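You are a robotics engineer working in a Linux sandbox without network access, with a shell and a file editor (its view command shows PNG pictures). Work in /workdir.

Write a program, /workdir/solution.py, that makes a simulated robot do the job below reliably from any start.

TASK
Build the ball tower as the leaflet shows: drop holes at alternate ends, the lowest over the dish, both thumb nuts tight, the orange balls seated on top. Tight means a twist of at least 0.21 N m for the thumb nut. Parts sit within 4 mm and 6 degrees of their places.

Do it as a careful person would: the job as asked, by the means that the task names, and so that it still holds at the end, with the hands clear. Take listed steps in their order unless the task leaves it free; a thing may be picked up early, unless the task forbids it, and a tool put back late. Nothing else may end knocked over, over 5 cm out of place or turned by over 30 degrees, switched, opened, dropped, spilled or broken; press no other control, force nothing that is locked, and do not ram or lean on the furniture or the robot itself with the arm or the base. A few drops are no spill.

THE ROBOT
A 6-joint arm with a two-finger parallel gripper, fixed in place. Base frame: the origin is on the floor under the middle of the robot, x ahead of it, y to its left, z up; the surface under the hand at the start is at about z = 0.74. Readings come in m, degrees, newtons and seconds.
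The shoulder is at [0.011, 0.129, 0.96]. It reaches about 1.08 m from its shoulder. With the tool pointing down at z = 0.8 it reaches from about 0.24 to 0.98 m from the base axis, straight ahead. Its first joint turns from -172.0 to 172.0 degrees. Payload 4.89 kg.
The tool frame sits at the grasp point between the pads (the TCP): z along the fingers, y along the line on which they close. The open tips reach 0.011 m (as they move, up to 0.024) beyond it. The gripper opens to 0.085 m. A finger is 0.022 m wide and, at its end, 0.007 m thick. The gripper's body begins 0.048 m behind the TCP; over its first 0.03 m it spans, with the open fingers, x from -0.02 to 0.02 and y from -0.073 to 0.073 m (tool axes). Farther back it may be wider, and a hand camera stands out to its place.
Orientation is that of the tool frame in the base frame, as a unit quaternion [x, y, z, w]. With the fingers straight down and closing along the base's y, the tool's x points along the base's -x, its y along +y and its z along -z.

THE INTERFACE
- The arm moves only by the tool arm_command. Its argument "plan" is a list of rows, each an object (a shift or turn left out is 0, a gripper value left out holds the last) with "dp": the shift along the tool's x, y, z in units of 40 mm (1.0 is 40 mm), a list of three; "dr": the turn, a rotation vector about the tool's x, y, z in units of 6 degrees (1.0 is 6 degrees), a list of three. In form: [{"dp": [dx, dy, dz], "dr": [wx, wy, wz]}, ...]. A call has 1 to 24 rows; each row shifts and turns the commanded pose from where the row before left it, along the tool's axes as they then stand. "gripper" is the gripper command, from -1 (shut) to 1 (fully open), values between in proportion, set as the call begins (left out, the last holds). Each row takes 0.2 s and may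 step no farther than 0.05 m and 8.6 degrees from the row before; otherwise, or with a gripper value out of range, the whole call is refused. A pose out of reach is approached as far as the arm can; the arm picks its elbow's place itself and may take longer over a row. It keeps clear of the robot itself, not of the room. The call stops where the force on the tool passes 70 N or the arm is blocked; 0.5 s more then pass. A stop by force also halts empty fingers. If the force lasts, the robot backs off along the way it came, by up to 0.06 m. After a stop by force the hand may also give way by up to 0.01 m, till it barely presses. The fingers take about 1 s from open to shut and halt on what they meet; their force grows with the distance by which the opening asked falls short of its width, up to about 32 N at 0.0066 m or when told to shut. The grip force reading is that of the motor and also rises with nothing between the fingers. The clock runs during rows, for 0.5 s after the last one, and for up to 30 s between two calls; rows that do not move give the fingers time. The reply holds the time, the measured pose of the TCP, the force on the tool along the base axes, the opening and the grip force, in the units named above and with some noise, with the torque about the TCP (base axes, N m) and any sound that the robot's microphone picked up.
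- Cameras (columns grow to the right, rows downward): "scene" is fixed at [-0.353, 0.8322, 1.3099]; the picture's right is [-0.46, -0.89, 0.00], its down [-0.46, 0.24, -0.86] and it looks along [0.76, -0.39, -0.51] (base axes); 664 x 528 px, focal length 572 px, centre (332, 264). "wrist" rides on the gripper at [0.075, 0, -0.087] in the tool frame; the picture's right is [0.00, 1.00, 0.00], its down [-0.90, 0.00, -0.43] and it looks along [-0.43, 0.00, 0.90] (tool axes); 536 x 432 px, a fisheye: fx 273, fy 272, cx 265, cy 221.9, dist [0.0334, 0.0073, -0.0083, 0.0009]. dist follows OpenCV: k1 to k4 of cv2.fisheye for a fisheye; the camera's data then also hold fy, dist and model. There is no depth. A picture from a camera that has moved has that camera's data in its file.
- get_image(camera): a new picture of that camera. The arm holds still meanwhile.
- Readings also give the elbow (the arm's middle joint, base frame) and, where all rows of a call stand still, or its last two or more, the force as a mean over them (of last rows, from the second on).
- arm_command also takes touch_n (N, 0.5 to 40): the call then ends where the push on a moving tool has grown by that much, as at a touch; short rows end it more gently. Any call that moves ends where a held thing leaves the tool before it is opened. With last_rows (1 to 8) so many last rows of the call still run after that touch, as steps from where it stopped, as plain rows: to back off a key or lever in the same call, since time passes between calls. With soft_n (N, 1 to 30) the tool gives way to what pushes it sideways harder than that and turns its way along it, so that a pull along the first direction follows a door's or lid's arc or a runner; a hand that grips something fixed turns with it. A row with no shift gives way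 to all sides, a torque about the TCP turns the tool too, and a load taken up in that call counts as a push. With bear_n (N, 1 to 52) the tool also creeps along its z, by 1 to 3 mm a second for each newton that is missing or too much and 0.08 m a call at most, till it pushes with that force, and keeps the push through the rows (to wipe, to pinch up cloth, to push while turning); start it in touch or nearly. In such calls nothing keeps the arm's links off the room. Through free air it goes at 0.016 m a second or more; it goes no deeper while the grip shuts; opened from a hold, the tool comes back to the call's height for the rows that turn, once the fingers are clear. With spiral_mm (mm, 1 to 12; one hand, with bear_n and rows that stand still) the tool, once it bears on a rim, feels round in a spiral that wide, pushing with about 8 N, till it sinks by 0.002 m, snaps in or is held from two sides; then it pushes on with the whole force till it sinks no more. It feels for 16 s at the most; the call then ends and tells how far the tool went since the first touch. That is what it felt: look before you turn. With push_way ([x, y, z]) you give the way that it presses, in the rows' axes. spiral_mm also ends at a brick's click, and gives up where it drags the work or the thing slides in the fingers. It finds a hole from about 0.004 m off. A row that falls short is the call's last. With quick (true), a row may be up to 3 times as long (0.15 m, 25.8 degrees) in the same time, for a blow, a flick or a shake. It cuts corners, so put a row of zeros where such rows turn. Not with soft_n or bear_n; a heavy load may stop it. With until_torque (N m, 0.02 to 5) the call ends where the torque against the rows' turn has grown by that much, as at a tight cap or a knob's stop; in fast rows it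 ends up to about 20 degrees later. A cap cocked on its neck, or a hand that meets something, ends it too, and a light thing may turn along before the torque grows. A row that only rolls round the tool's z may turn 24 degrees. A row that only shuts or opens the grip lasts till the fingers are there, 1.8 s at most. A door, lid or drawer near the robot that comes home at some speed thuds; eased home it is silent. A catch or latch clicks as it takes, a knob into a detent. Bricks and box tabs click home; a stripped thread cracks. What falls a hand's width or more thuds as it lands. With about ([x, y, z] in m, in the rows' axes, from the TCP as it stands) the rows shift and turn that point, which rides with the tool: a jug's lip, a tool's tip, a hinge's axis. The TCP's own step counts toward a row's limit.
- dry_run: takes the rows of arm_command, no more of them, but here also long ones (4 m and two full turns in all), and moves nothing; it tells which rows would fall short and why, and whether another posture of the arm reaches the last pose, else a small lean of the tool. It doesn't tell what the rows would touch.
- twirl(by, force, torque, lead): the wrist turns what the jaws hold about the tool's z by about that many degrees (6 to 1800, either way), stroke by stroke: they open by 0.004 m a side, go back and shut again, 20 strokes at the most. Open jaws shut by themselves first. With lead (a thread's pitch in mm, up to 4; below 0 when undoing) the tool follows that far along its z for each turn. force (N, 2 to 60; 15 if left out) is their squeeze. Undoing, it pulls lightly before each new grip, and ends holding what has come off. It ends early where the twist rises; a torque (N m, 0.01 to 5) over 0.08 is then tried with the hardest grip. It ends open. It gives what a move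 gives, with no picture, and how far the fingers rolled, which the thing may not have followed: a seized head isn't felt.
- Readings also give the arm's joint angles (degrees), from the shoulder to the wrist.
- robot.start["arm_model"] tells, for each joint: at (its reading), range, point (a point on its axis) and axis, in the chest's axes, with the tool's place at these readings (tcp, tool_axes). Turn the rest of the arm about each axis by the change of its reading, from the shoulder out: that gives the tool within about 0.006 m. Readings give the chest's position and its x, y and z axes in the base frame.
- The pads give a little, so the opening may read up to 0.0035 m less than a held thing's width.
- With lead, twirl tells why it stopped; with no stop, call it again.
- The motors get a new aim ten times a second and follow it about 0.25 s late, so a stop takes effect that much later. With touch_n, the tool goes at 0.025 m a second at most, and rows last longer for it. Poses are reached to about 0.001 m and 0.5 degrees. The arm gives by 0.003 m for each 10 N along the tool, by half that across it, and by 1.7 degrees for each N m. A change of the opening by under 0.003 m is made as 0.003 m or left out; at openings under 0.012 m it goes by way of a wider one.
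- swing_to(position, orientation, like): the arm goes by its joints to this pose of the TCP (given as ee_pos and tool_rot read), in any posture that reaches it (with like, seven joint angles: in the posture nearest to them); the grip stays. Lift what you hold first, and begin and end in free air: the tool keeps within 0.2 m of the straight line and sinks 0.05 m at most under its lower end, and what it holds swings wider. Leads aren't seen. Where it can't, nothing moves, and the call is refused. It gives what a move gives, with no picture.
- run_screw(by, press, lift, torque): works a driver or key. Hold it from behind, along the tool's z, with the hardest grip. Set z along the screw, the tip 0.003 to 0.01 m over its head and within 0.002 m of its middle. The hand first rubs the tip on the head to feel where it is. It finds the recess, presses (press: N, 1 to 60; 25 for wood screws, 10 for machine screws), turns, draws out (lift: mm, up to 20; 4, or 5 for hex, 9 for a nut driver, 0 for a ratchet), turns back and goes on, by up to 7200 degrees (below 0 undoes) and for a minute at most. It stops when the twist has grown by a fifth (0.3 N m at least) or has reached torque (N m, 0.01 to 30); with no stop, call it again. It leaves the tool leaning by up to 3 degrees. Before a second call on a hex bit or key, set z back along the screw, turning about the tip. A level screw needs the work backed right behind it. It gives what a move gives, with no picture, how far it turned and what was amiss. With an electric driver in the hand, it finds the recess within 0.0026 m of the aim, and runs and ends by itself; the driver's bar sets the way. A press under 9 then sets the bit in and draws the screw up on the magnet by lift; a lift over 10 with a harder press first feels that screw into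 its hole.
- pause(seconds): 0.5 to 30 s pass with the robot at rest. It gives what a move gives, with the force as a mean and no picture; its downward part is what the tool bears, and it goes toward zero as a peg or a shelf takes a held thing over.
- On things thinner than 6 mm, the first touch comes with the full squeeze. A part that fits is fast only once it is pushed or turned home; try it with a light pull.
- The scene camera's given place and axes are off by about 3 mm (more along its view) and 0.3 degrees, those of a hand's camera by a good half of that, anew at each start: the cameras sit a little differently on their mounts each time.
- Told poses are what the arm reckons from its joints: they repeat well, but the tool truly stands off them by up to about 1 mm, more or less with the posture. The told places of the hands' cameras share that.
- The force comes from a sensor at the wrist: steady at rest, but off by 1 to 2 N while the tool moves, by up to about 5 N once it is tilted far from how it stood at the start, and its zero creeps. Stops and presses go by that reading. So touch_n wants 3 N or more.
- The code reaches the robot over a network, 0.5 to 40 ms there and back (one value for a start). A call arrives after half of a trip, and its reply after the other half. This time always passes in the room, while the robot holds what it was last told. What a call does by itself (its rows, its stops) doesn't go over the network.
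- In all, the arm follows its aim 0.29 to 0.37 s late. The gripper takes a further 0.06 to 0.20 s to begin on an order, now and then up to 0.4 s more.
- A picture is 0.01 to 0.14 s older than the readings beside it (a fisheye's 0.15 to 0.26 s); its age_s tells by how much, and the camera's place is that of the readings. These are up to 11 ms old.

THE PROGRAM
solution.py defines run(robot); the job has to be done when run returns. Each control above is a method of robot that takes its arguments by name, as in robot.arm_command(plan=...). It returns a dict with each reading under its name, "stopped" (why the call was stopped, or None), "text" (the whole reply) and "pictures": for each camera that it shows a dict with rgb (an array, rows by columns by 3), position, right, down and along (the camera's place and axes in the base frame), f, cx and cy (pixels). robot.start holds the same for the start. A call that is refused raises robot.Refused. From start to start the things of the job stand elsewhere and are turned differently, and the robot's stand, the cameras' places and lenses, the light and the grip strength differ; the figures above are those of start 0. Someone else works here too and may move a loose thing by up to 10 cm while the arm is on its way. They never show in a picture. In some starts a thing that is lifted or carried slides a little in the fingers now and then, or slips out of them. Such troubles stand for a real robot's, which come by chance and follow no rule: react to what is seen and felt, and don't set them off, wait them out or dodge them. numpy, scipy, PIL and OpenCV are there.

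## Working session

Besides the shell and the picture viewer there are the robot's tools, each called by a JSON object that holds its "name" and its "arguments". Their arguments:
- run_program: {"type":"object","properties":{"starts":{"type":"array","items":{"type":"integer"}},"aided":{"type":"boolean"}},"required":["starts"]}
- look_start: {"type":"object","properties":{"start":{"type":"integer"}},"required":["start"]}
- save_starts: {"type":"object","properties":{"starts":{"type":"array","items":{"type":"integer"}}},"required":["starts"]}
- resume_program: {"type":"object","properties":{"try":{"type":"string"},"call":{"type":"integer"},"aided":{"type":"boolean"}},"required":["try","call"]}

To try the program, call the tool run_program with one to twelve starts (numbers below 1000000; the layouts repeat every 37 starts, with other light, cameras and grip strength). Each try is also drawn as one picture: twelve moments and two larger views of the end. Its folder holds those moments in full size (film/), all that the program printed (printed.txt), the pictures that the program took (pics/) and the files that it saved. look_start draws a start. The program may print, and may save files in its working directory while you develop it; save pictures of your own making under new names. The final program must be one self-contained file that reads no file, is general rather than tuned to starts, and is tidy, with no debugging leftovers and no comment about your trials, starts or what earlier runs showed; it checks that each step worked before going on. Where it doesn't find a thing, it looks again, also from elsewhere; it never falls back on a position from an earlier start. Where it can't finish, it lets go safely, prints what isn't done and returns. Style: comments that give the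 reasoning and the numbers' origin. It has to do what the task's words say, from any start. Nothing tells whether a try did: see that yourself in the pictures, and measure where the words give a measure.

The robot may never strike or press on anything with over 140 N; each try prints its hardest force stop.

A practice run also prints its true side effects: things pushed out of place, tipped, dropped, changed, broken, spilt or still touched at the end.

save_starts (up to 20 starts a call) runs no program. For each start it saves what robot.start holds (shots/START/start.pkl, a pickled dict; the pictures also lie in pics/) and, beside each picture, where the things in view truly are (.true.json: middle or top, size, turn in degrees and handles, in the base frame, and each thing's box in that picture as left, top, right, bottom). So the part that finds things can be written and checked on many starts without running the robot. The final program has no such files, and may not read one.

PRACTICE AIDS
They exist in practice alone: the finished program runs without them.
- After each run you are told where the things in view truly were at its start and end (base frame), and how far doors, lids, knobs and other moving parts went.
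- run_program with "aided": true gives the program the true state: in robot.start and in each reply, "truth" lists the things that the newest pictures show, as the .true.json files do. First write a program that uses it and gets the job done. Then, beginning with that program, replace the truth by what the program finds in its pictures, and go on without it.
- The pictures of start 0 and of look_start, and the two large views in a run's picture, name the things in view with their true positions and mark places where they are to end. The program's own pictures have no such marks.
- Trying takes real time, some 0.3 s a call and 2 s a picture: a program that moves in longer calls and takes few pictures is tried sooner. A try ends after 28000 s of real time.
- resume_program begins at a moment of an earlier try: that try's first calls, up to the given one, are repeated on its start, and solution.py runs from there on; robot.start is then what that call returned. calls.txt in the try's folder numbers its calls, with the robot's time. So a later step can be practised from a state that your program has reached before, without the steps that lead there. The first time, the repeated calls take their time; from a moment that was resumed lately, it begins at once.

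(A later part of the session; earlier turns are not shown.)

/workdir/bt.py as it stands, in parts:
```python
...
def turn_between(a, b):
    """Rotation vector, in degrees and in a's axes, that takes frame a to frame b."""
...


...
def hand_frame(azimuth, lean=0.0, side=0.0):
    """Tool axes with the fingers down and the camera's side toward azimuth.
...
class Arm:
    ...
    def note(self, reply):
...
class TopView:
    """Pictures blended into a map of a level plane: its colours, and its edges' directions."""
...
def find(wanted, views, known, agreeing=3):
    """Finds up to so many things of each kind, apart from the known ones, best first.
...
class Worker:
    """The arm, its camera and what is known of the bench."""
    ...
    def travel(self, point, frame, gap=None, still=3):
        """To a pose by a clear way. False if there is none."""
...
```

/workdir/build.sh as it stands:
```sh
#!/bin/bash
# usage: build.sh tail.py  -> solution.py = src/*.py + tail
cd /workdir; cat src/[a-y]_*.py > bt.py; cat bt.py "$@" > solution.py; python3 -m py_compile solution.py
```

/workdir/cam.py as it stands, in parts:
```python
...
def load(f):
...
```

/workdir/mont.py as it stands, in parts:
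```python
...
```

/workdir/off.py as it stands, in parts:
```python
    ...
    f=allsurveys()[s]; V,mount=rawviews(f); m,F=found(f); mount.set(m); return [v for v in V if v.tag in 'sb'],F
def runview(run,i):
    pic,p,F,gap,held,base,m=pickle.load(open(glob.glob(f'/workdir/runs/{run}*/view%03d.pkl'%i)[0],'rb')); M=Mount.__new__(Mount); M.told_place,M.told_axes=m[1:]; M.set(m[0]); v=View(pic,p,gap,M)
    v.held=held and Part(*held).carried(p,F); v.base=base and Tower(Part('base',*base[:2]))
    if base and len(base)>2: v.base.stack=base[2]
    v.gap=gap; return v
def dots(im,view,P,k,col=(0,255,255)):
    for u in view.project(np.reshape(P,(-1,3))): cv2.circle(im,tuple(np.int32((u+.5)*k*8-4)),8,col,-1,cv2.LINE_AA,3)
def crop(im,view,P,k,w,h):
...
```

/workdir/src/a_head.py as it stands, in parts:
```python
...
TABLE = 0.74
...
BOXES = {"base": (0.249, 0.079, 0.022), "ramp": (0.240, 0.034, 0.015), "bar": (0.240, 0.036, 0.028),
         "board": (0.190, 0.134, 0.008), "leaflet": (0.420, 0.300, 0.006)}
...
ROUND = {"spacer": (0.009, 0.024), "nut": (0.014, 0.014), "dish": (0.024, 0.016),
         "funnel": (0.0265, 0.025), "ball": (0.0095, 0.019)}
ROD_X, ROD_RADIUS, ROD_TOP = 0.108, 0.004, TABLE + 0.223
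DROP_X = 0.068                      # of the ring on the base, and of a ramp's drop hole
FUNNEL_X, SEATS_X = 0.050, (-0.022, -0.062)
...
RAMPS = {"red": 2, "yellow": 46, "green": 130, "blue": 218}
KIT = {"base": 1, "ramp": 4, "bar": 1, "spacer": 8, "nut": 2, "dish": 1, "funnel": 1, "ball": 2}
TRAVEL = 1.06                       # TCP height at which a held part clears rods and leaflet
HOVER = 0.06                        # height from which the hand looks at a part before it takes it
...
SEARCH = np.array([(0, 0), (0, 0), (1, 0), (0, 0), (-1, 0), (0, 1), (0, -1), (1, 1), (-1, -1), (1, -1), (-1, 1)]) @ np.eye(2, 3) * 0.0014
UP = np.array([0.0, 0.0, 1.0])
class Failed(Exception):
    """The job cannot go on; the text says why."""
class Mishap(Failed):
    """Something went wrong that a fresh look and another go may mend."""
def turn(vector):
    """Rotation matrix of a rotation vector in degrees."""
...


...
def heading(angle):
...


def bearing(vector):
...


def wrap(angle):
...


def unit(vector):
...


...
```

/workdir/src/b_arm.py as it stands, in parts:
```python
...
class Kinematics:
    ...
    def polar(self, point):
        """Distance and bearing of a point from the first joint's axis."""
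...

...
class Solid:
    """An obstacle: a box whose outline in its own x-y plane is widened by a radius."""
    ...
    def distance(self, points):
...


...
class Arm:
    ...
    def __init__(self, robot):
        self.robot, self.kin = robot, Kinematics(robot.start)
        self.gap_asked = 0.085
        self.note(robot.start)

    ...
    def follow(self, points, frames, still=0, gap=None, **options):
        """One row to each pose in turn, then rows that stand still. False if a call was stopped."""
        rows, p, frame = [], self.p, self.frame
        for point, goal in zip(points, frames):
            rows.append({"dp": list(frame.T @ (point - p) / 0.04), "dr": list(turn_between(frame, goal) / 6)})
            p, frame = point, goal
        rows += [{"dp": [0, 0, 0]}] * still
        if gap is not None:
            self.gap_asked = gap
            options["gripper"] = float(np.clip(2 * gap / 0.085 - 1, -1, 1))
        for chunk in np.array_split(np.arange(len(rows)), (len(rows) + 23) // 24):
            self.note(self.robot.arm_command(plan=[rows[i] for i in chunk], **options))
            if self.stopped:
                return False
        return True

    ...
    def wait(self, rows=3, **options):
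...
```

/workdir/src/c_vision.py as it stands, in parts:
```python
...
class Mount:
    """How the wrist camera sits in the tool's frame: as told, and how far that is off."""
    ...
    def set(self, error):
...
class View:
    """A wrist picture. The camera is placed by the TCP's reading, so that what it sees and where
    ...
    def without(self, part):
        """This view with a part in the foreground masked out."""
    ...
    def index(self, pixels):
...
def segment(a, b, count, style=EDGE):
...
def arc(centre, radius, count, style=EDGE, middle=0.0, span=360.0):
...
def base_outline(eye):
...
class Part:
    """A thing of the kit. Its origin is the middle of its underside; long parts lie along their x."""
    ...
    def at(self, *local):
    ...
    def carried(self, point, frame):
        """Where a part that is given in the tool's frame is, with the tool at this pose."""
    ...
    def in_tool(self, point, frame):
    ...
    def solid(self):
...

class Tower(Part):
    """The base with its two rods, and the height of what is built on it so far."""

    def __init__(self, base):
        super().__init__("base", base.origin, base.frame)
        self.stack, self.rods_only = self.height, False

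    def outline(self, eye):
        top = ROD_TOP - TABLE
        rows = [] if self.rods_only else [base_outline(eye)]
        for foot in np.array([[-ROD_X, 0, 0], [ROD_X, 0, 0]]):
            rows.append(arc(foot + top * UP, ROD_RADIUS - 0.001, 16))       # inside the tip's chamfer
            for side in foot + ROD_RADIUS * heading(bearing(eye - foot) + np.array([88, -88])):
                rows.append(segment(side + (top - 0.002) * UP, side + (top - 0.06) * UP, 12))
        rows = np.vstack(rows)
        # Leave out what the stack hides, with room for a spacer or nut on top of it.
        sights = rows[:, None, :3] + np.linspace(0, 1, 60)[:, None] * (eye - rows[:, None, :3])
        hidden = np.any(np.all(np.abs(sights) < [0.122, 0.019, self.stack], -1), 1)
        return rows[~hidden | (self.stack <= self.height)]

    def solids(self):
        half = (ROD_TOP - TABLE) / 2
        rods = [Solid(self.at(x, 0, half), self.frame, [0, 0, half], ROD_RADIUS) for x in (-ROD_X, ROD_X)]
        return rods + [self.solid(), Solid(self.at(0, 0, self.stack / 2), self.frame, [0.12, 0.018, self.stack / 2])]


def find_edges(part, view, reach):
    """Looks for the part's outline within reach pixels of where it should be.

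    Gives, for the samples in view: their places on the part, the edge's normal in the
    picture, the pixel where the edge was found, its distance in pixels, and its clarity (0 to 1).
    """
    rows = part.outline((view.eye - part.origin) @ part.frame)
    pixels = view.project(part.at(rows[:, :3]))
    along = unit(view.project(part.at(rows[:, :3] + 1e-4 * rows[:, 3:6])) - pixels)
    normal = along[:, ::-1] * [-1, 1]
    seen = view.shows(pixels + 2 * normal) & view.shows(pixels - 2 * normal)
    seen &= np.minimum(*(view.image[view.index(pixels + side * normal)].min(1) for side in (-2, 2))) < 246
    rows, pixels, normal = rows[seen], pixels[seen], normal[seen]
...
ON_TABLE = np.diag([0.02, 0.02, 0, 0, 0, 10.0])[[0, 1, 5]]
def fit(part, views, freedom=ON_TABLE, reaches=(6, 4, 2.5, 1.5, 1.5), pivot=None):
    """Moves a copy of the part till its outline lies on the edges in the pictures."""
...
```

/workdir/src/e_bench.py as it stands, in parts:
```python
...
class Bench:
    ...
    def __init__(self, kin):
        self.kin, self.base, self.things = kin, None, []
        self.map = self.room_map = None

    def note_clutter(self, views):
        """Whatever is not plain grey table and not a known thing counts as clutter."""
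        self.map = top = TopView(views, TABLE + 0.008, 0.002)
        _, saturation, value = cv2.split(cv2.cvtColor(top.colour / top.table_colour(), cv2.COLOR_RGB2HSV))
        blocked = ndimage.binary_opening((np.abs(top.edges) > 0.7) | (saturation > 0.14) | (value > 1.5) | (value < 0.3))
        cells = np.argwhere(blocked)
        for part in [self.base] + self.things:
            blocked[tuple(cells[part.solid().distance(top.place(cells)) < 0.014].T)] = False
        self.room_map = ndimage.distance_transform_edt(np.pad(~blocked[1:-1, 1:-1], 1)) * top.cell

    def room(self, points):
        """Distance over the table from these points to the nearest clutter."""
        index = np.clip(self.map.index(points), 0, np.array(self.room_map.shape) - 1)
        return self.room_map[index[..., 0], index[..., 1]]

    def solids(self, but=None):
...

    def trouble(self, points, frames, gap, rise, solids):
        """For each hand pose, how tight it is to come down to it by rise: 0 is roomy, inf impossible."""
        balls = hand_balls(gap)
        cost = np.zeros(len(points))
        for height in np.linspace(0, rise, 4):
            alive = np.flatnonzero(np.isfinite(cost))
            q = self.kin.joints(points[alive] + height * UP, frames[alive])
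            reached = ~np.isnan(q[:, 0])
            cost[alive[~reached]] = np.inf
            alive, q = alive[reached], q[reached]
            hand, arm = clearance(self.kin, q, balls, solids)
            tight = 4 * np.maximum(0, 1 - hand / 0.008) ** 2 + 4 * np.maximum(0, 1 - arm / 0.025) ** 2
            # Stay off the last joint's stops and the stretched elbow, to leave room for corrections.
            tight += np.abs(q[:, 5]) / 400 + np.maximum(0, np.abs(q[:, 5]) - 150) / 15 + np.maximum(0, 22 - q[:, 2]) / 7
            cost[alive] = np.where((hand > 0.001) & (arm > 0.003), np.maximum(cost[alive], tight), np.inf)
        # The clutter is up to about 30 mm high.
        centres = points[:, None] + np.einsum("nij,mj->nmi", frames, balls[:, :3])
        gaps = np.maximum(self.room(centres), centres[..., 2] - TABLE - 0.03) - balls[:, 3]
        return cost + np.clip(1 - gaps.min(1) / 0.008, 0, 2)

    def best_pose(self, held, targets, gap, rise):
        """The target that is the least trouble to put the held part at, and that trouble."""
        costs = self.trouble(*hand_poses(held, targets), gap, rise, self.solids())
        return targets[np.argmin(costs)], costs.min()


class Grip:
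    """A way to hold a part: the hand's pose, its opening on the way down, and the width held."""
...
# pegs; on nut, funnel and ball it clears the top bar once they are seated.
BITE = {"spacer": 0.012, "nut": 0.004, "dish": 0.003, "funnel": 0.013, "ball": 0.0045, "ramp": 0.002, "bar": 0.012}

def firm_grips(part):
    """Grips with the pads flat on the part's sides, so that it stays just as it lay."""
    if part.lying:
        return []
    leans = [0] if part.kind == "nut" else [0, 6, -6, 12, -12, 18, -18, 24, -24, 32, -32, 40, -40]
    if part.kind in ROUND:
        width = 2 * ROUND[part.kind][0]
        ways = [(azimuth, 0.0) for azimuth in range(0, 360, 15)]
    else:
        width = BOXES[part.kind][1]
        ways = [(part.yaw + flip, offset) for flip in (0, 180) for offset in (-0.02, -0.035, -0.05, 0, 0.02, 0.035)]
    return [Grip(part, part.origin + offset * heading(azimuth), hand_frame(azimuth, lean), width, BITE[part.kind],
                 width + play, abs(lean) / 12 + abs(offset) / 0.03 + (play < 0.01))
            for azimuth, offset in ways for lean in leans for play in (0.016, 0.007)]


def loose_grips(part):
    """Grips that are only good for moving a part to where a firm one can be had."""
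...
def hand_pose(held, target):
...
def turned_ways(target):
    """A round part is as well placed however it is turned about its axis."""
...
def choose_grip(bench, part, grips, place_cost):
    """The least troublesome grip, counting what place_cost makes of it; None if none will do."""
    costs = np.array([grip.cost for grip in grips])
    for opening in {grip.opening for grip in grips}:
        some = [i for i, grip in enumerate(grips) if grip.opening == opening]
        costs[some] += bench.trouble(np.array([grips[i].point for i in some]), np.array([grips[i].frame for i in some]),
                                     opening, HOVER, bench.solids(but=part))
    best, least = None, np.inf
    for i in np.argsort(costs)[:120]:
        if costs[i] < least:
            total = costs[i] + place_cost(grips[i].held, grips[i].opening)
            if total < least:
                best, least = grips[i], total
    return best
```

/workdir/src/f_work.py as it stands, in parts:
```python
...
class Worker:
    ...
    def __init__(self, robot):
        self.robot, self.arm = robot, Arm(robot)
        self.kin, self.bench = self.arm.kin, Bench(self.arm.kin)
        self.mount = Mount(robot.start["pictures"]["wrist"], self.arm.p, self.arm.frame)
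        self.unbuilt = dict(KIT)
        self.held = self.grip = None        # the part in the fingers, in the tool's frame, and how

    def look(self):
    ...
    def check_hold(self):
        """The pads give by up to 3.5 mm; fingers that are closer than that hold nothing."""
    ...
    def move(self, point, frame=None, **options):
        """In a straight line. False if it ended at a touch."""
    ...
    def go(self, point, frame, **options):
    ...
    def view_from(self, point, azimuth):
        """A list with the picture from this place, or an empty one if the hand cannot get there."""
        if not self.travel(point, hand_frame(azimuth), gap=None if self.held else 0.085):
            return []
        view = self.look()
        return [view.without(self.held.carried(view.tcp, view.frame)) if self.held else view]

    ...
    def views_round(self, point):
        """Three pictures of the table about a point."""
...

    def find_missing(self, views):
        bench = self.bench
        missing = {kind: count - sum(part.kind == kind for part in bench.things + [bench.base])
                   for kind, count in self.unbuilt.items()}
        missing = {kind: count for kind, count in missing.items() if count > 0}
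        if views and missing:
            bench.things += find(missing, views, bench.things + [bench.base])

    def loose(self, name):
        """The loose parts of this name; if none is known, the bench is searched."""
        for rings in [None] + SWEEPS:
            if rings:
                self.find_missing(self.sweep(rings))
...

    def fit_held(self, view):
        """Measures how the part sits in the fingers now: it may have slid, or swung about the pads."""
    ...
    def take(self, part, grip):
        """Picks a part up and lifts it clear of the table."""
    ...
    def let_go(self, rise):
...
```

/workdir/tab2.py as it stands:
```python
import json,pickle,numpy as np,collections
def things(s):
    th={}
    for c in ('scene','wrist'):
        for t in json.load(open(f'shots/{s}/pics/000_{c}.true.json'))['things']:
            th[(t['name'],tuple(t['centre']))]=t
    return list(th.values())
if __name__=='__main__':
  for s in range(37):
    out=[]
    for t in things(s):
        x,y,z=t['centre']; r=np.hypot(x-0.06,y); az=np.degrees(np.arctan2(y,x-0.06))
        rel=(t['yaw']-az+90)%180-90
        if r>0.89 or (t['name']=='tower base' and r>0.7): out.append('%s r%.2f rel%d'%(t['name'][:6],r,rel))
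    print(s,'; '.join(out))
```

View /workdir/v/leaf.png

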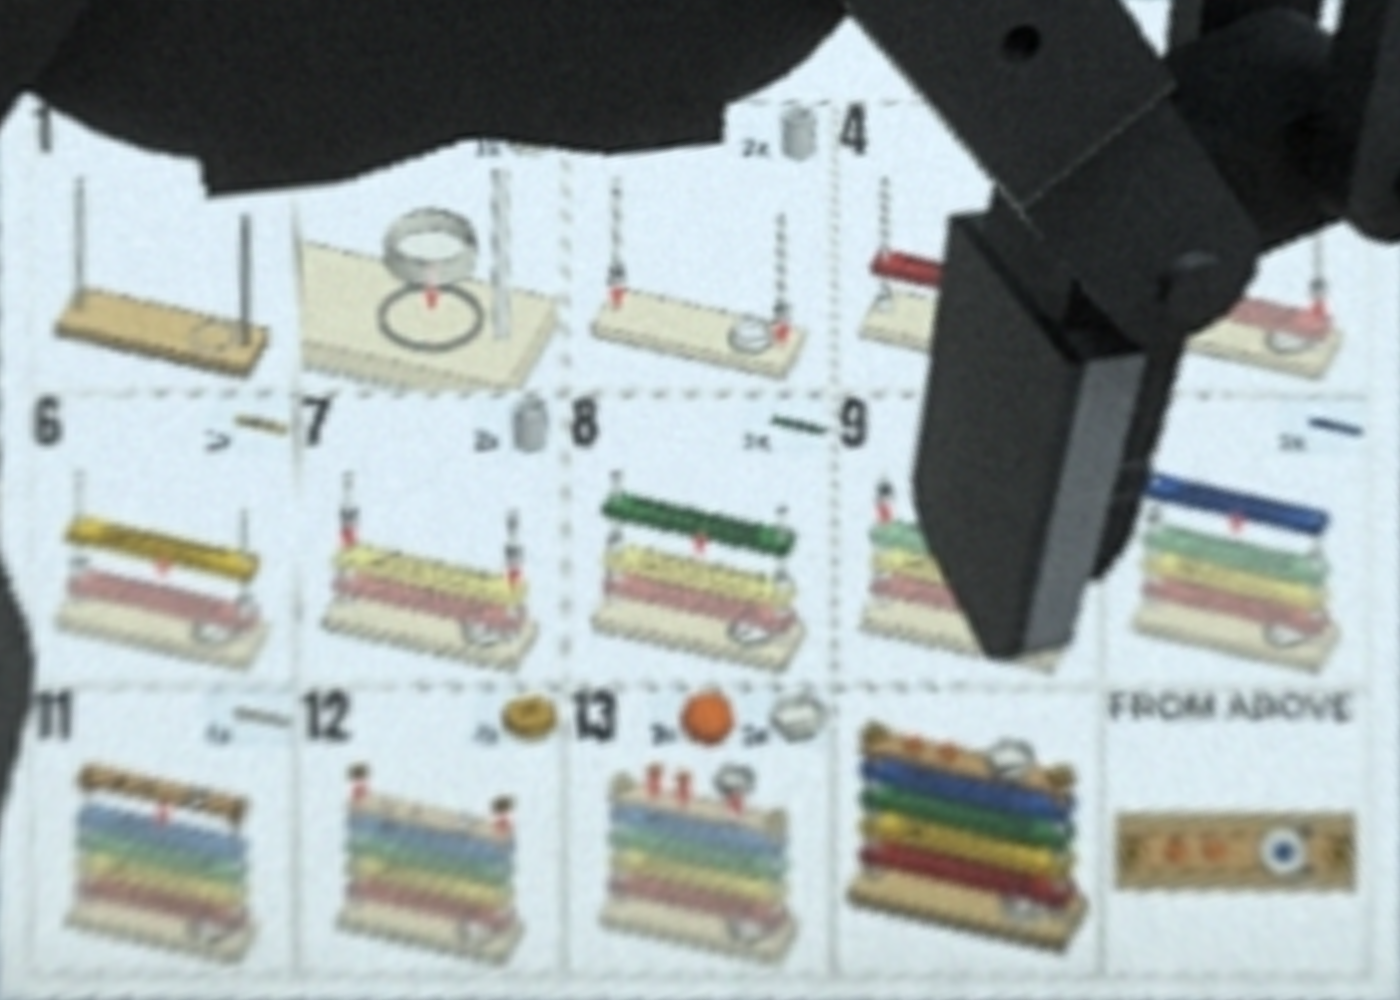

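```bash
cd /workdir && cat > t/e7.py <<'E'

def run(robot):
    import pickle
    w=Worker(robot); arm=w.arm; rng=np.random.default_rng(0); L=[]
    P=np.array([.45,.25,1.0]); F=hand_frame(150); w.travel(P,F)
    def cmd(tag,rows,**k):
        r=arm.note(robot.arm_command(plan=[{'dp':list(np.array(x[:3])/40),'dr':list(np.array(x[3:])/6)} for x in rows],**k)); L.append((tag,rows,arm.p,arm.frame,arm.q))
    Z=[0.]*6
    cmd('0',[Z]*3)
    for i in range(14): cmd('a',[[.2,0,0,0,0,0],Z,Z])
    for i in range(14): cmd('b',[[-.2,0,0,0,0,0],Z,Z])
    for i in range(20): cmd('c',[[rng.uniform(-2.5,2.5),0,0,0,0,0],Z,Z])
    for i in range(14): cmd('d',[[.2,0,5*(-1)**i,0,0,0],Z,Z])
    for i in range(14): cmd('e',[[0,0,0,0,0,.1],Z,Z])
    for i in range(14): cmd('f',[[0,0,5*(-1)**i,0,0,-.1],Z,Z])
    for i in range(14): cmd('g',[[.2,0,5*(-1)**i,0,0,0],Z,Z],touch_n=7)
    for i in range(14): cmd('h',[[.2,0,0,0,0,.1],Z,Z],soft_n=10)
    for i in range(14): cmd('i',[[-.2,0,0,0,0,-.1],Z,Z],quick=True)
    pickle.dump(L,open('L.pkl','wb'))
E
./build.sh t/e7.py
```

```text
(no output)
```

{"name": "run_program", "arguments": {"starts": [1], "aided": true}}

```text
start 1: the program ran to its end; ended at 172 s after 135 calls; force stops 0; side effects: none; picture: runs/022_start1/film.png
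truly, at the start (base frame, m): tower base middle [0.695, 0.389, 0.851], turned -148.0 degrees; catch dish middle [0.453, 0.737, 0.748], turned 134.0 degrees; metal spacer middle [0.449, 0.6, 0.76], turned 21.0 degrees; metal spacer middle [0.372, 0.759, 0.752], turned 134.0 degrees; red tower ramp middle [0.817, 0.214, 0.747], turned -49.0 degrees; metal spacer middle [0.346, 0.409, 0.752], turned -63.0 degrees; metal spacer middle [0.601, 0.514, 0.752], turned -35.0 degrees; yellow tower ramp middle [0.924, 0.3, 0.747], turned -44.0 degrees; metal spacer middle [0.529, 0.71, 0.752], turned 100.0 degrees; metal spacer middle [0.314, 0.497, 0.752], turned 18.0 degrees; green tower ramp middle [0.667, 0.054, 0.747], turned 174.0 degrees; metal spacer middle [0.604, 0.459, 0.752], turned -125.0 degrees; metal spacer middle [0.564, 0.417, 0.752], turned -32.0 degrees; blue tower ramp middle [0.868, 0.271, 0.747], turned 131.0 degrees; top bar middle [0.977, 0.467, 0.754], turned -5.0 degrees; orange ball middle [0.2, 0.603, 0.749], turned -144.0 degrees
truly, at the end (base frame, m): tower base middle [0.695, 0.389, 0.851], turned -148.0 degrees; catch dish middle [0.453, 0.737, 0.748], turned 134.0 degrees; metal spacer middle [0.449, 0.6, 0.76], turned 21.0 degrees; metal spacer middle [0.372, 0.759, 0.752], turned 134.0 degrees; red tower ramp middle [0.817, 0.214, 0.747], turned -49.0 degrees; metal spacer middle [0.346, 0.409, 0.752], turned -63.0 degrees; metal spacer middle [0.601, 0.514, 0.752], turned -35.0 degrees; yellow tower ramp middle [0.924, 0.3, 0.747], turned -44.0 degrees; metal spacer middle [0.529, 0.71, 0.752], turned 100.0 degrees; metal spacer middle [0.314, 0.497, 0.752], turned 18.0 degrees; green tower ramp middle [0.667, 0.054, 0.747], turned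 174.0 degrees; metal spacer middle [0.604, 0.459, 0.752], turned -125.0 degrees; metal spacer middle [0.564, 0.417, 0.752], turned -32.0 degrees; blue tower ramp middle [0.868, 0.271, 0.747], turned 131.0 degrees; top bar middle [0.977, 0.467, 0.754], turned -5.0 degrees; orange ball middle [0.2, 0.603, 0.749], turned -144.0 degrees
```

```bash
cd /workdir && cat > /tmp/q.py <<'E'
import sys; sys.path.insert(0,'/workdir')
from off import *
L=pickle.load(open('/workdir/runs/022_start1/L.pkl','rb'))
p0,F0=L[0][2:4]; c=np.zeros(6); out={}
for tag,rows,p,F,q in L:
    c+=np.sum(rows,0); d=(p-p0)@F0*1000; r=turn_between(F0,F)
    out.setdefault(tag,[]).append((c[0],d[0],d[1],c[5],r[2],d[2]-c[2]))
for t,v in out.items():
    v=np.array(v); print(t); print(' cmdx',v[:,0].round(1)); print(' x   ',v[:,1].round(1)); print(' y   ',v[:,2].round(1))
    if t in 'efhi': print(' cmdr',v[:,3].round(2)); print(' r   ',v[:,4].round(2))
E
python3 /tmp/q.py
```

```text
0
 cmdx [0.]
 x    [0.]
 y    [0.]
a
 cmdx [0.2 0.4 0.6 0.8 1.  1.2 1.4 1.6 1.8 2.  2.2 2.4 2.6 2.8]
 x    [0.  0.  0.  1.1 1.1 1.1 1.1 1.1 2.1 2.1 2.1 2.1 2.1 3.1]
 y    [ 0.   0.   0.  -0.2 -0.2 -0.2 -0.2 -0.2 -0.1 -0.1 -0.1 -0.1 -0.1 -0.3]
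b
 cmdx [2.6 2.4 2.2 2.  1.8 1.6 1.4 1.2 1.  0.8 0.6 0.4 0.2 0. ]
 x    [3.1 2.  2.  2.  2.  2.  1.2 1.2 1.2 1.2 1.2 0.1 0.1 0.1]
 y    [-0.3  0.   0.   0.   0.   0.   0.   0.   0.   0.   0.  -0.1  0.   0. ]
c
 cmdx [ 0.7 -0.5 -2.8 -5.2 -3.6 -1.5 -1.   0.1  0.4  2.5  4.1  1.6  3.4  1.1  2.2  0.6  2.4  2.6  1.6  1.2]
 x    [ 0.1  0.1 -2.7 -4.6 -3.5 -1.8 -0.8  0.4  0.4  2.3  4.3  1.4  3.5  1.2  2.3  0.2  2.5  2.5  1.5  1.5]
 y    [ 0.   0.   0.4  0.4  0.4  0.2  0.1  0.   0.  -0.2 -0.3  0.  -0.4 -0.1 -0.2  0.1 -0.2 -0.2 -0.3 -0.2]
d
 cmdx [1.4 1.6 1.8 2.  2.2 2.4 2.6 2.8 3.  3.2 3.4 3.6 3.8 4. ]
 x    [1.  1.1 2.  1.9 2.  2.2 2.9 2.9 2.7 2.7 3.9 3.8 3.7 4. ]
 y    [-0.  -0.1  0.1  0.1  0.1 -0.2  0.  -0.   0.3 -0.1 -0.2 -0.2  0.  -0.1]
e
 cmdx [4. 4. 4. 4. 4. 4. 4. 4. 4. 4. 4. 4. 4. 4.]
 x    [4.  4.  4.  4.  4.  4.  4.  4.  4.  4.  4.1 4.1 4.1 4.1]
 y    [-0.1 -0.1 -0.1 -0.1 -0.1 -0.1 -0.1 -0.1 -0.1 -0.1 -0.2 -0.2 -0.2 -0.2]
 cmdr [0.1 0.2 0.3 0.4 0.5 0.6 0.7 0.8 0.9 1.  1.1 1.2 1.3 1.4]
 r    [0.   0.   0.   0.   0.   0.47 0.47 0.47 0.47 0.47 0.94 0.94 0.94 0.94]
f
 cmdx [4. 4. 4. 4. 4. 4. 4. 4. 4. 4. 4. 4. 4. 4.]
 x    [3.9 3.7 3.8 4.  4.  3.8 4.1 4.1 4.1 4.  4.  4.3 4.2 4.1]
 y    [-0.2 -0.2  0.2 -0.1  0.  -0.2 -0.2  0.1 -0.1 -0.2  0.  -0.   0.1  0.2]
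 cmdr [1.3 1.2 1.1 1.  0.9 0.8 0.7 0.6 0.5 0.4 0.3 0.2 0.1 0. ]
 r    [ 0.94  0.94  0.94  0.94  0.94  0.47  0.47  0.47  0.47  0.47 -0.   -0.   -0.   -0.  ]
g
 cmdx [4.2 4.4 4.6 4.8 5.  5.2 5.4 5.6 5.8 6.  6.2 6.4 6.6 6.8]
 x    [4.2 4.1 4.1 5.4 5.1 5.2 5.  5.4 5.9 5.9 6.1 6.  7.1 7.1]
 y    [ 0.1  0.1 -0.2 -0.2 -0.   0.1  0.2  0.2 -0.1 -0.   0.1 -0.1  0.1 -0.1]
h
 cmdx [7.  7.2 7.4 7.6 7.8 8.  8.2 8.4 8.6 8.8 9.  9.2 9.4 9.6]
 x    [7.1 7.1 7.1 7.1 8.1 8.1 8.1 8.1 8.1 9.1 9.1 9.1 9.1 9.1]
 y    [-0.1 -0.1 -0.1 -0.1 -0.  -0.  -0.  -0.  -0.  -0.4 -0.4 -0.4 -0.4 -0.4]
 cmdr [0.1 0.2 0.3 0.4 0.5 0.6 0.7 0.8 0.9 1.  1.1 1.2 1.3 1.4]
 r    [-0.   -0.   -0.   -0.   -0.    0.47  0.47  0.47  0.47  0.47  0.94  0.94  0.94  0.94]
i
 cmdx [9.4 9.2 9.  8.8 8.6 8.4 8.2 8.  7.8 7.6 7.4 7.2 7.  6.8]
 x    [9.1 9.1 9.1 9.1 9.1 8.  8.  8.  8.  8.  7.4 7.4 7.4 7.4]
 y    [-0.4 -0.4 -0.4 -0.4 -0.4 -0.1 -0.1 -0.1 -0.1 -0.1 -0.1 -0.1 -0.1 -0.1]
 cmdr [1.3 1.2 1.1 1.  0.9 0.8 0.7 0.6 0.5 0.4 0.3 0.2 0.1 0. ]
 r    [ 0.94  0.94  0.94  0.94  0.94  0.47  0.47  0.47  0.47  0.47 -0.   -0.   -0.   -0.  ]
```

```bash
cd /workdir
python3 - <<'E'
import re
p='/workdir/src/c_vision.py'; s=open(p).read()
a=s.index('class Tower(Part):'); b=s.index('def find_edges')
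s=s[:a]+'''class Tower(Part):
    """The base with its two rods, and the parts built onto it so far, in its own frame."""

    def __init__(self, base):
        super().__init__("base", base.origin, base.frame)
        self.built, self.rods_only = [], False

    @property
    def stack(self):
        return max([self.height] + [part.origin[2] + part.height for part in self.built
                                    if part.kind in ("spacer", "ramp", "bar")])

    def outline(self, eye):
        """The rods' upper ends, and the base's board and top level as far as the stack leaves them in sight."""
        top, rows = ROD_TOP - TABLE, []
        for foot in np.array([[-ROD_X, 0, 0], [ROD_X, 0, 0]]):
            rows.append(arc(foot + top * UP, ROD_RADIUS - 0.001, 16))       # inside the tip's chamfer
            for side in foot + ROD_RADIUS * heading(bearing(eye - foot) + np.array([88, -88])):
                rows.append(segment(side + (top - 0.002) * UP, side + (top - 0.06) * UP, 12))
        rows = np.vstack(rows + [base_outline(eye)] * (not self.rods_only))
        sights = rows[:, None, :3] + np.linspace(0, 1, 60)[:, None] * (eye - rows[:, None, :3])
        hidden = np.any(np.all(np.abs(sights) < [0.122, 0.019, self.stack], -1), 1)
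        rows = rows[~hidden | (self.stack <= self.height)]
        for level in [part for part in self.built if part.kind in BOXES and not self.rods_only][-1:]:
            own = level.outline((eye - level.origin) @ level.frame)
            own = np.column_stack([level.at(own[:, :3]), own[:, 3:6] @ level.frame.T, own[:, 6]])
            rows = np.vstack([rows, own[np.hypot(np.abs(own[:, 0]) - ROD_X, own[:, 1]) > 0.014]])
        return rows

    def solids(self):
        half = (ROD_TOP - TABLE) / 2
        rods = [Solid(self.at(x, 0, half), self.frame, [0, 0, half], ROD_RADIUS) for x in (-ROD_X, ROD_X)]
        others = [part.carried(self.origin, self.frame).solid() for part in self.built
                  if part.kind in ("dish", "nut", "funnel", "ball")]
        return rods + others + [self.solid(), Solid(self.at(0, 0, self.stack / 2), self.frame, [0.12, 0.018, self.stack / 2])]


'''+s[b:]
open(p,'w').write(s)

p='/workdir/src/e_bench.py'; s=open(p).read()
s=s.replace('''        self.map = self.room_map = None
''','''        self.map = self.room_map = self.table_spots = None
''')
s=s.replace('''        self.room_map = ndimage.distance_transform_edt(np.pad(~blocked[1:-1, 1:-1], 1)) * top.cell
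''','''        self.room_map = ndimage.distance_transform_edt(np.pad(~blocked[1:-1, 1:-1], 1)) * top.cell
        # Between the places where the kit lies there is sure to be table.
        ends = [part.at(x * (part.kind in BOXES), 0, 0) for part in [self.base] + self.things for x in (-0.09, 0.09)]
        inside = np.zeros(blocked.shape, np.uint8)
        cv2.fillConvexPoly(inside, cv2.convexHull(top.index(np.array(ends))[:, ::-1].copy()), 1)
        self.table_spots = top.place(7 * np.argwhere(inside[::7, ::7])) * [1, 1, 0] + TABLE * UP
''')
s=s.replace('''    def trouble(self,''','''    def margin(self, points, solids):
        """Distance over the table from these points to anything at all."""
        low = points * [1, 1, 0] + (TABLE + 0.005) * UP
        return np.minimum.reduce([self.room(points)] + [solid.distance(low) for solid in solids])

    def free_spots(self, part):
        """Copies of a part that stand on bare table, the roomiest and handiest first, no two alike."""
        long = part.kind in BOXES
        yaws = np.arange(0, 180, 15) if long else np.zeros(1)
        along = np.linspace(-0.11, 0.11, 9)[:, None, None] * heading(yaws) * long
        margins = self.margin(self.table_spots[:, None, None] + along, self.solids(but=part)).min(1)
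        margins -= 0.018 if long else ROUND[part.kind][0]
        radii = np.hypot(*(self.table_spots - self.kin.origin).T[:2])
        by_tower = np.maximum(0, 0.25 - np.linalg.norm(self.table_spots - self.base.origin, axis=1))
        costs = (np.abs(radii - 0.6) + by_tower)[:, None] / 0.1 + np.maximum(0, 0.03 - margins) / 0.008
        costs[margins < 0.008] = np.inf
        while np.isfinite(costs.min()):
            i, j = np.unravel_index(np.argmin(costs), costs.shape)
            near = np.linalg.norm(self.table_spots - self.table_spots[i], axis=1) < 0.04
            costs[np.ix_(near, np.abs(wrap(2 * (yaws - yaws[j]))) < 50)] = np.inf
            yield [Part(part.kind, self.table_spots[i], turn([0, 0, yaws[j] + flip]), part.name) for flip in (0, 180)[:1 + long]]

    def trouble(self,''')
s=s.replace('''"ramp": 0.002, "bar": 0.012}''','''"ramp": 0.002, "bar": 0.012,
        "base": 0.004}''')
s=s.replace('''                 width + play, abs(lean) / 12''','''                 min(width + play, OPEN), abs(lean) / 12''')
open(p,'w').write(s)

p='/workdir/src/a_head.py'; s=open(p).read()
s=s.replace('''TRAVEL = 1.06  ''','''OPEN = 0.085                        # the fingers' widest opening
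TRAVEL = 1.06  ''')
open(p,'w').write(s)
for p in ('/workdir/src/b_arm.py','/workdir/src/f_work.py'):
    s=open(p).read()
    s=s.replace('        self.gap_asked = 0.085\n','').replace('            self.gap_asked = gap\n','').replace('2 * gap / 0.085 - 1','2 * gap / OPEN - 1').replace('else 0.085)','else OPEN)')
    open(p,'w').write(s)

p='/workdir/src/f_work.py'; s=open(p).read()
s=s.replace('''        self.unbuilt = dict(KIT)
''','')
a=s.index('    def find_missing'); b=s.index('    def loose(')
s=s[:a]+'''    def find_missing(self, views):
        bench = self.bench
        known = [part.kind for part in bench.things + bench.base.built + [bench.base] + [self.held] * bool(self.held)]
        missing = {kind: count - known.count(kind) for kind, count in KIT.items() if count > known.count(kind)}
        if views and missing:
            bench.things += find(missing, views, bench.things + [bench.base])

'''+s[b:]
s+='''
    def put_down(self, spots):
        """Stands the held part on the table, at one of these spots."""
        arm, bench = self.arm, self.bench
        spot, _ = bench.best_pose(self.held, spots, self.grip.opening, HOVER)
        point, frame = hand_pose(self.held, spot)
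        self.go(point + HOVER * UP, frame)
        self.move(point - 0.006 * UP, frame, step=0.004, touch_n=4)
        if arm.p[2] > point[2] + 0.007:
            bench.table_spots = bench.table_spots[np.linalg.norm(bench.table_spots - spot.origin, axis=1) > 0.06]
            raise Mishap("something is in the way of putting the %s down" % spot.name)
        self.let_go(HOVER)
        bench.things.append(spot)

    def bring_near(self, parts, grip_for):
        """Moves one of these parts to a spot where grip_for finds a grip for it."""
        bench = self.bench
        for part in parts:
            usable = (spot for twins in itertools.islice(bench.free_spots(part), 25) for spot in twins if grip_for(spot))
            spots = [way for spot in itertools.islice(usable, 3 if part.kind in ROUND else 8) for way in turned_ways(spot)]
            grip = spots and choose_grip(bench, part, loose_grips(part),
                                         lambda held, gap: bench.best_pose(held, spots, gap, HOVER, but=part)[1])
            if grip:
                self.take(part, grip)
                self.put_down(spots)
                return
        raise Failed("the %s lies where the hand cannot get at it" % parts[0].name)
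'''
open(p,'w').write(s)
p='/workdir/src/e_bench.py'; s=open(p).read()
s=s.replace('''    def best_pose(self, held, targets, gap, rise):''','''    def best_pose(self, held, targets, gap, rise, but=None):''').replace('''gap, rise, self.solids())
        return targets''','''gap, rise, self.solids(but))
        return targets''')
s=s.replace('''    costs = np.array([grip.cost for grip in grips])
''','''    costs = np.array([grip.cost for grip in grips], float)
''')
open(p,'w').write(s)
E
cat > src/g_build.py <<'E'


# --------------------------------------------------------------------------------------
# The steps of the leaflet
# --------------------------------------------------------------------------------------

def leaflet_places():
    """Where each part belongs, in the base's own frame and in the leaflet's order."""
    level = BOXES["base"][2]
    places = [Part("dish", [DROP_X, 0, level])]
    for count, name in enumerate(RAMPS):
        places += [Part("spacer", [x, 0, level]) for x in (-ROD_X, ROD_X)]
        level += ROUND["spacer"][1]
        places.append(Part("ramp", [0, 0, level], turn([0, 0, 180 * count]), name))
        level += BOXES["ramp"][2]
    places.append(Part("bar", [0, 0, level]))
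    level += BOXES["bar"][2]
    places += [Part("nut", [x, 0, level]) for x in (-ROD_X, ROD_X)]
    places += [Part("ball", [x, 0, level - 0.0021]) for x in SEATS_X]
    return places + [Part("funnel", [FUNNEL_X, 0, level - 0.008])]


def raised(place, height):
    """The same place, with the part's underside at this height above the floor."""
    return Part(place.kind, [*place.origin[:2], height - TABLE], place.frame, place.name)


class Builder(Worker):
    """Builds the tower. Places are parts given in the base's own frame, so they follow the base."""

    def target(self, place):
        return place.carried(self.bench.base.origin, self.bench.base.frame)

    def pose(self, place, up=0.0):
        """Where the hand has to be for the held part to be so far above its place."""
        point, frame = hand_pose(self.held, self.target(place))
        return point + up * UP, frame

    def height_over(self, place):
        return self.arm.p[2] - self.pose(place)[0][2]

    def fetch(self, place, rise):
        """Takes a part for this place. Gives the place, turned to suit the arm."""
        bench, targets = self.bench, turned_ways(self.target(place))

        def grip_for(part):
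            return choose_grip(bench, part, firm_grips(part), lambda held, gap: bench.best_pose(held, targets, gap, rise)[1])

        for _ in range(3):
            parts = sorted(self.loose(place.name), key=lambda part: (part.lying, self.kin.polar(part.origin)[0]))
            for part in parts:
                grip = grip_for(part)
                if grip:
                    self.take(part, grip)
                    return bench.best_pose(self.held, targets, grip.opening, rise)[0].in_tool(bench.base.origin, bench.base.frame)
            self.bring_near(parts, grip_for)
        raise Failed("the %s cannot be gripped so that it can be built in" % place.name)

    def sight(self, place, up):
        """Measures the held part and the tower in the same pictures, so that the camera's errors cancel."""
        views = []
        # A long part would hide the rods, so it is held to one side of them and then to the other.
        for aside in (0.045, -0.045) if place.kind in BOXES else (0,):
            point, frame = self.pose(place, up)
            if self.travel(point + aside * frame[:, 1], frame):
                view = self.look()
                views.append(view.without(self.fit_held(view)))
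        if not views:
            raise Mishap("there is no clear way to the tower with the %s" % place.name)
        base = fit(self.bench.base, views)
        say(self, 'sight', base.match, (base.origin - self.bench.base.origin)[:2] * 1000, end=' ')
        if base.match < 0.4:
            raise Mishap("the base is not where it was")
        if place.kind in ("spacer", "ramp", "bar", "nut"):
            base.rods_only = True
            base = fit(base, views, ON_TABLE * [[0.03], [0.03], [0.01]], (2.5, 1.5, 1.5))
            base.rods_only = False
        self.bench.base = base

    def settle(self, point, frame):
        """Puts the hand within 0.35 mm of a pose, or as near as it will go.

        The arm steps on a grid of 1 mm and 0.5 degrees. A short detour with the tool
        turned shifts that grid, so each return ends with another error.
        """
        arm = self.arm
        self.move(point, frame, step=0.011, still=2)
        for count in range(8):
            twist = turn_between(frame, arm.frame)[2] * (self.held.kind in BOXES)
            if np.hypot(*(arm.p - point)[:2]) + ROD_X * abs(np.radians(twist)) < 0.00035 + 0.00004 * count:
                break
            first, second = turn(3 * heading(137 * count)), turn(3 * heading(137 * count + 90))
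            arm.follow([point + 0.012 * UP, point + 0.012 * UP, point + 0.003 * UP, point],
                       [first @ frame, second @ frame, frame, frame], still=2)
        self.check_hold()
        say(self, 'settle', count, (arm.p - point)[:2] * 1000, twist, end=' ')

    def wriggle(self, down):
        """Presses the part down a little while its holes are drawn round and across the rods."""
        arm, steps = self.arm, np.arange(1, 17)
        points = arm.p + 0.001 * heading(45 * steps) * (steps < 16)[:, None] - down * np.minimum(1, steps / 8)[:, None] * UP
        twists = 0.5 * np.sin(np.radians(112.5 * steps)) * (self.held.kind in BOXES)
        arm.follow(points, turn(twists[:, None] * UP) @ arm.frame, still=2)
        self.check_hold()

    def work_down(self, place, free_force):
        """Lowers a part along the rods, and frees it where it catches. False if it will not go on."""
        arm, line, frame, catches = self.arm, self.arm.p, self.arm.frame, 0
        while self.height_over(place) > 0.002 and catches < 9:
            start, end = arm.p[2], self.pose(place, -0.003)[0][2]
            # Rows drift by the error of the tool's axes, so the way is taken in short stages.
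            # One ends at the step below the thread, to be passed wriggling.
            step = self.pose(raised(place, THREAD_END))[0][2] + 0.0015
            at_step = place.kind in BOXES and start > step + 0.001 and start - 0.04 < step
            arrived = self.move([*line[:2], step if at_step else max(end, start - 0.04)], frame, step=0.004, touch_n=6, still=2)
            say(self, '\n   down', self.height_over(place) * 1000, arm.force - free_force, arrived, end=' ')
            if self.height_over(place) <= 0.002:
                break
            if arrived and at_step:
                self.wriggle(0.002)
                self.wriggle(0.002)
            elif not arrived:
                catches += 1
                if self.height_over(raised(place, ROD_TOP)) > -0.004 and catches > 1:
                    return False
                if catches % 2 == 0:
                    line, frame = self.level_held()
                else:
                    self.wriggle(0.002)
            # Go with what pushes sideways: the arm gives 1 mm to 6.7 N.
            push = (arm.force - free_force) * [1, 1, 0]
            if np.linalg.norm(push) > 1.5:
                line = arm.p + push / 6700 + 0.0004 * unit(push)
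        return self.height_over(place) <= 0.002

    def level_held(self):
        """Lifts the part off what it has caught on, and levels it if it has swung in the fingers."""
        arm = self.arm
        self.move(arm.p + 0.004 * UP, step=0.004, still=3)
        held = self.fit_held(self.look())
        spin = turn(np.degrees(np.cross(held.frame[:, 2], UP)))
        point, frame = held.centre + spin @ (arm.p - held.centre), spin @ arm.frame
        self.move(point, frame, still=1)
        say(self, 'level', np.degrees(np.cross(held.frame[:, 2], UP)), end=' ')
        return point, frame

    def thread(self, place):
        """Brings the held part down over the rods, to its place."""
        arm, over = self.arm, raised(place, ROD_TOP)
        for count, offset in enumerate(SEARCH):
            if count % 3 == 0:
                self.sight(over, 0.034)
            point, frame = self.pose(over, 0.005)
            self.settle(point + offset, frame)
            if self.work_down(place, arm.force):
                return
            self.move([*arm.p[:2], point[2]], step=0.005)
        raise Mishap("the %s does not go onto the rods" % place.name)

    def add_threaded(self, place):
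        """A spacer, ramp or bar."""
        if place.kind == "spacer":
            # The palm would meet the rod's top, so a spacer slides the rest of the way by itself.
            place = raised(place, ROD_TOP - 0.062)
        rise = ROD_TOP - self.target(place).origin[2] + 0.025
        self.thread(self.fetch(place, rise))
        self.let_go(rise)

    def add_loose(self, place):
        """Dish, ball or funnel: lowered till it rests."""
        rise = max(0.04, ROD_TOP + 0.02 - self.target(place).origin[2])
        place = self.fetch(place, rise)
        self.sight(place, rise)
        self.move(*self.pose(place, 0.016), step=0.005, touch_n=7, still=2)
        self.move(*self.pose(place, -0.006), step=0.002, touch_n=3.5, still=2)
        say(self, 'rest', self.height_over(place) * 1000)
        self.let_go(rise)

    def add_nut(self, place):
        over = self.fetch(raised(place, ROD_TOP), 0.04)
        self.sight(over, 0.034)
        self.settle(*self.pose(over, 0.005))
        raise Failed("stop")

    def add(self, place):
        {"spacer": self.add_threaded, "ramp": self.add_threaded, "bar": self.add_threaded,
         "nut": self.add_nut}.get(place.kind, self.add_loose)(place)
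        seen = fit(self.target(place), [self.look()])
        say(self, '\n seated', place.name, seen.match, (seen.origin - self.target(place).origin)[:2] * 1000)

    def recover(self):
        arm = self.arm
        spot = arm.p
        if not self.held:
            arm.wait(3, gap=max(arm.gap, self.grip.opening if self.grip else 0))
        arm.line([*arm.p[:2], max(arm.p[2], TABLE + 0.1)], step=0.01, still=2)
        if self.held:
            self.put_down([way for twins in itertools.islice(self.bench.free_spots(self.held), 5)
                           for spot in twins for way in turned_ways(spot)])
        self.find_missing(self.views_round(spot))

    def build(self):
        for place in leaflet_places()[len(self.bench.base.built):]:
            for _ in range(4):
                try:
                    self.add(place)
                    break
                except Mishap as mishap:
                    say(self, "Trying again:", mishap)
                    self.recover()
            else:
                raise Failed("the %s could not be built in" % place.name)
            self.bench.base.built.append(place)
E
sed -i 's/^DROP_X = 0.068 /THREAD_END = ROD_TOP - 0.0175       # here the rods grow thicker by a small step\nDROP_X = 0.068 /' src/a_head.py
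cat > t/dev.py <<'E'

import pickle,glob,time,os
np.set_printoptions(precision=2,suppress=True,linewidth=200)
def loaded(robot,cls=Worker):
    """dev only: a worker with the saved survey of this start"""
    s=int(os.getcwd().split('start')[1].split('_')[0]); f=sorted(glob.glob('/workdir/runs/0[01][812]_start%d/log.pkl'%s))[-1]
    w=cls(robot); m,L=pickle.load(open(f.replace('log.pkl','found.pkl'),'rb')); L0=pickle.load(open(f,'rb'))[0]; w.mount=Mount(*L0[0][1:4]); w.mount.set(m)
    F=[Part(k,o,fr,n) for k,o,fr,n,_ in L]; w.bench.base=Tower([p for p in F if p.kind=='base'][0]); w.bench.things=[p for p in F if p.kind!='base']
    V=[View(pic,p,gap,w.mount) for tag,pic,p,Fr,gap in L0 if tag in 'sb']; w.bench.note_clutter(V)
    w.arm.line([*w.arm.p[:2], TRAVEL]); return logged(w)
def dump(p): return p and (p.kind,p.origin,p.frame,p.name)
def state(w):
    b=w.bench; return dict(held=dump(w.held),base=dump(b.base),built=b.base and len(b.base.built),things=[dump(p) for p in b.things],mount=(w.mount.error,w.mount.told_place,w.mount.told_axes),
        grip=w.grip and dict(w.grip.__dict__,held=dump(w.grip.held)),calls=w.robot.n)
class Counted:
    def __init__(s,r): s.r=r; s.n=0; s.start=r.start; s.Refused=r.Refused
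    def __getattr__(s,k):
        f=getattr(s.r,k)
        def g(**a):
            r=f(**a); s.n+=1
            for l in r['text'].split('\n'):
                if l.startswith(('heard','the ')): print('[%s]'%l[:50],end=' ')
            return r
        return g
def logged(w):
    w.nv=0; look=w.look; w.robot=w.arm.robot=Counted(w.robot)
    def lk(*a,**k):
        v=look(*a,**k); d=dict(v.data); d['rgb']=cv2.imencode('.png',d['rgb'])[1]
        pickle.dump((d,v.tcp,v.frame,w.arm.gap,state(w)),open('view%03d.pkl'%w.nv,'wb')); w.nv+=1
        if w.bench.map is not None and not os.path.exists('map.pkl'):
            b=w.bench; pickle.dump((b.map.corner,b.map.cell,b.map.height,np.float32(b.room_map),b.table_spots),open('map.pkl','wb'))
        return v
    w.look=lk; return w
def restore(w,folder,i):
    """dev only: the worker's knowledge as it was at picture i of a run"""
    st=pickle.load(open(folder+'/view%03d.pkl'%i,'rb'))[4]; b=w.bench; P=lambda d: d and Part(*d)
    w.mount.told_place,w.mount.told_axes=st['mount'][1:]; w.mount.set(st['mount'][0])
    b.base=Tower(P(st['base'])); b.base.built=leaflet_places()[:st['built']]; b.things=[P(d) for d in st['things']]; w.held=P(st['held'])
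    if st['grip']: w.grip=Grip.__new__(Grip); w.grip.__dict__.update(st['grip']); w.grip.held=P(w.grip.held)
    b.map=TopView.__new__(TopView); b.map.corner,b.map.cell,b.map.height,b.room_map,b.table_spots=pickle.load(open(folder+'/map.pkl','rb')); return w
def say(w,*a,end='\n'):
    print(*[round(float(x),2) if isinstance(x,float) else x for x in a],end=end if end!='\n' else ' | t%.0f c%d v%d\n'%(w.arm.reply['time_s'],w.robot.n,w.nv-1))
class Again:
    """dev only: a robot whose start has the arm model also after a resume"""
    def __init__(s,robot):
        n=int(os.getcwd().split('start')[1].split('_')[0]); s.r=robot; s0=pickle.load(open('/workdir/shots/%d/start.pkl'%(n%37),'rb'))
        s.start={**s0,**robot.start,'pictures':s0['pictures']}
    def __getattr__(s,k): return getattr(s.r,k)
E
cat > t/e4.py <<'E'

def run(robot):
    w=loaded(robot,Builder)
    try: w.build()
    except Failed as e: say(w,'FAILED',e); w.look()
    print('\n'*40)
E
python3 - <<'E'
s=open('/workdir/off.py').read()
a=s.index('def runview'); b=s.index('def dots')
s=s[:a]+'''def runview(run,i):
    pic,p,F,gap,st=pickle.load(open(glob.glob(f'/workdir/runs/{run}*/view%03d.pkl'%i)[0],'rb')); m=st['mount']; pic['rgb']=cv2.imdecode(pic['rgb'],1)
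    M=Mount.__new__(Mount); M.told_place,M.told_axes=m[1:]; M.set(m[0]); v=View(pic,p,gap,M); v.st=st
    v.held=st['held'] and Part(*st['held']).carried(p,F); v.base=st['base'] and Tower(Part(*st['base'])); v.things=[Part(*d) for d in st['things']]
    if v.base: v.base.built=leaflet_places()[:st['built']]
    v.gap=gap; return v
'''+s[b:]
open('/workdir/off.py','w').write(s)
E
./build.sh t/dev.py t/e4.py
```

```text
(no output)
```

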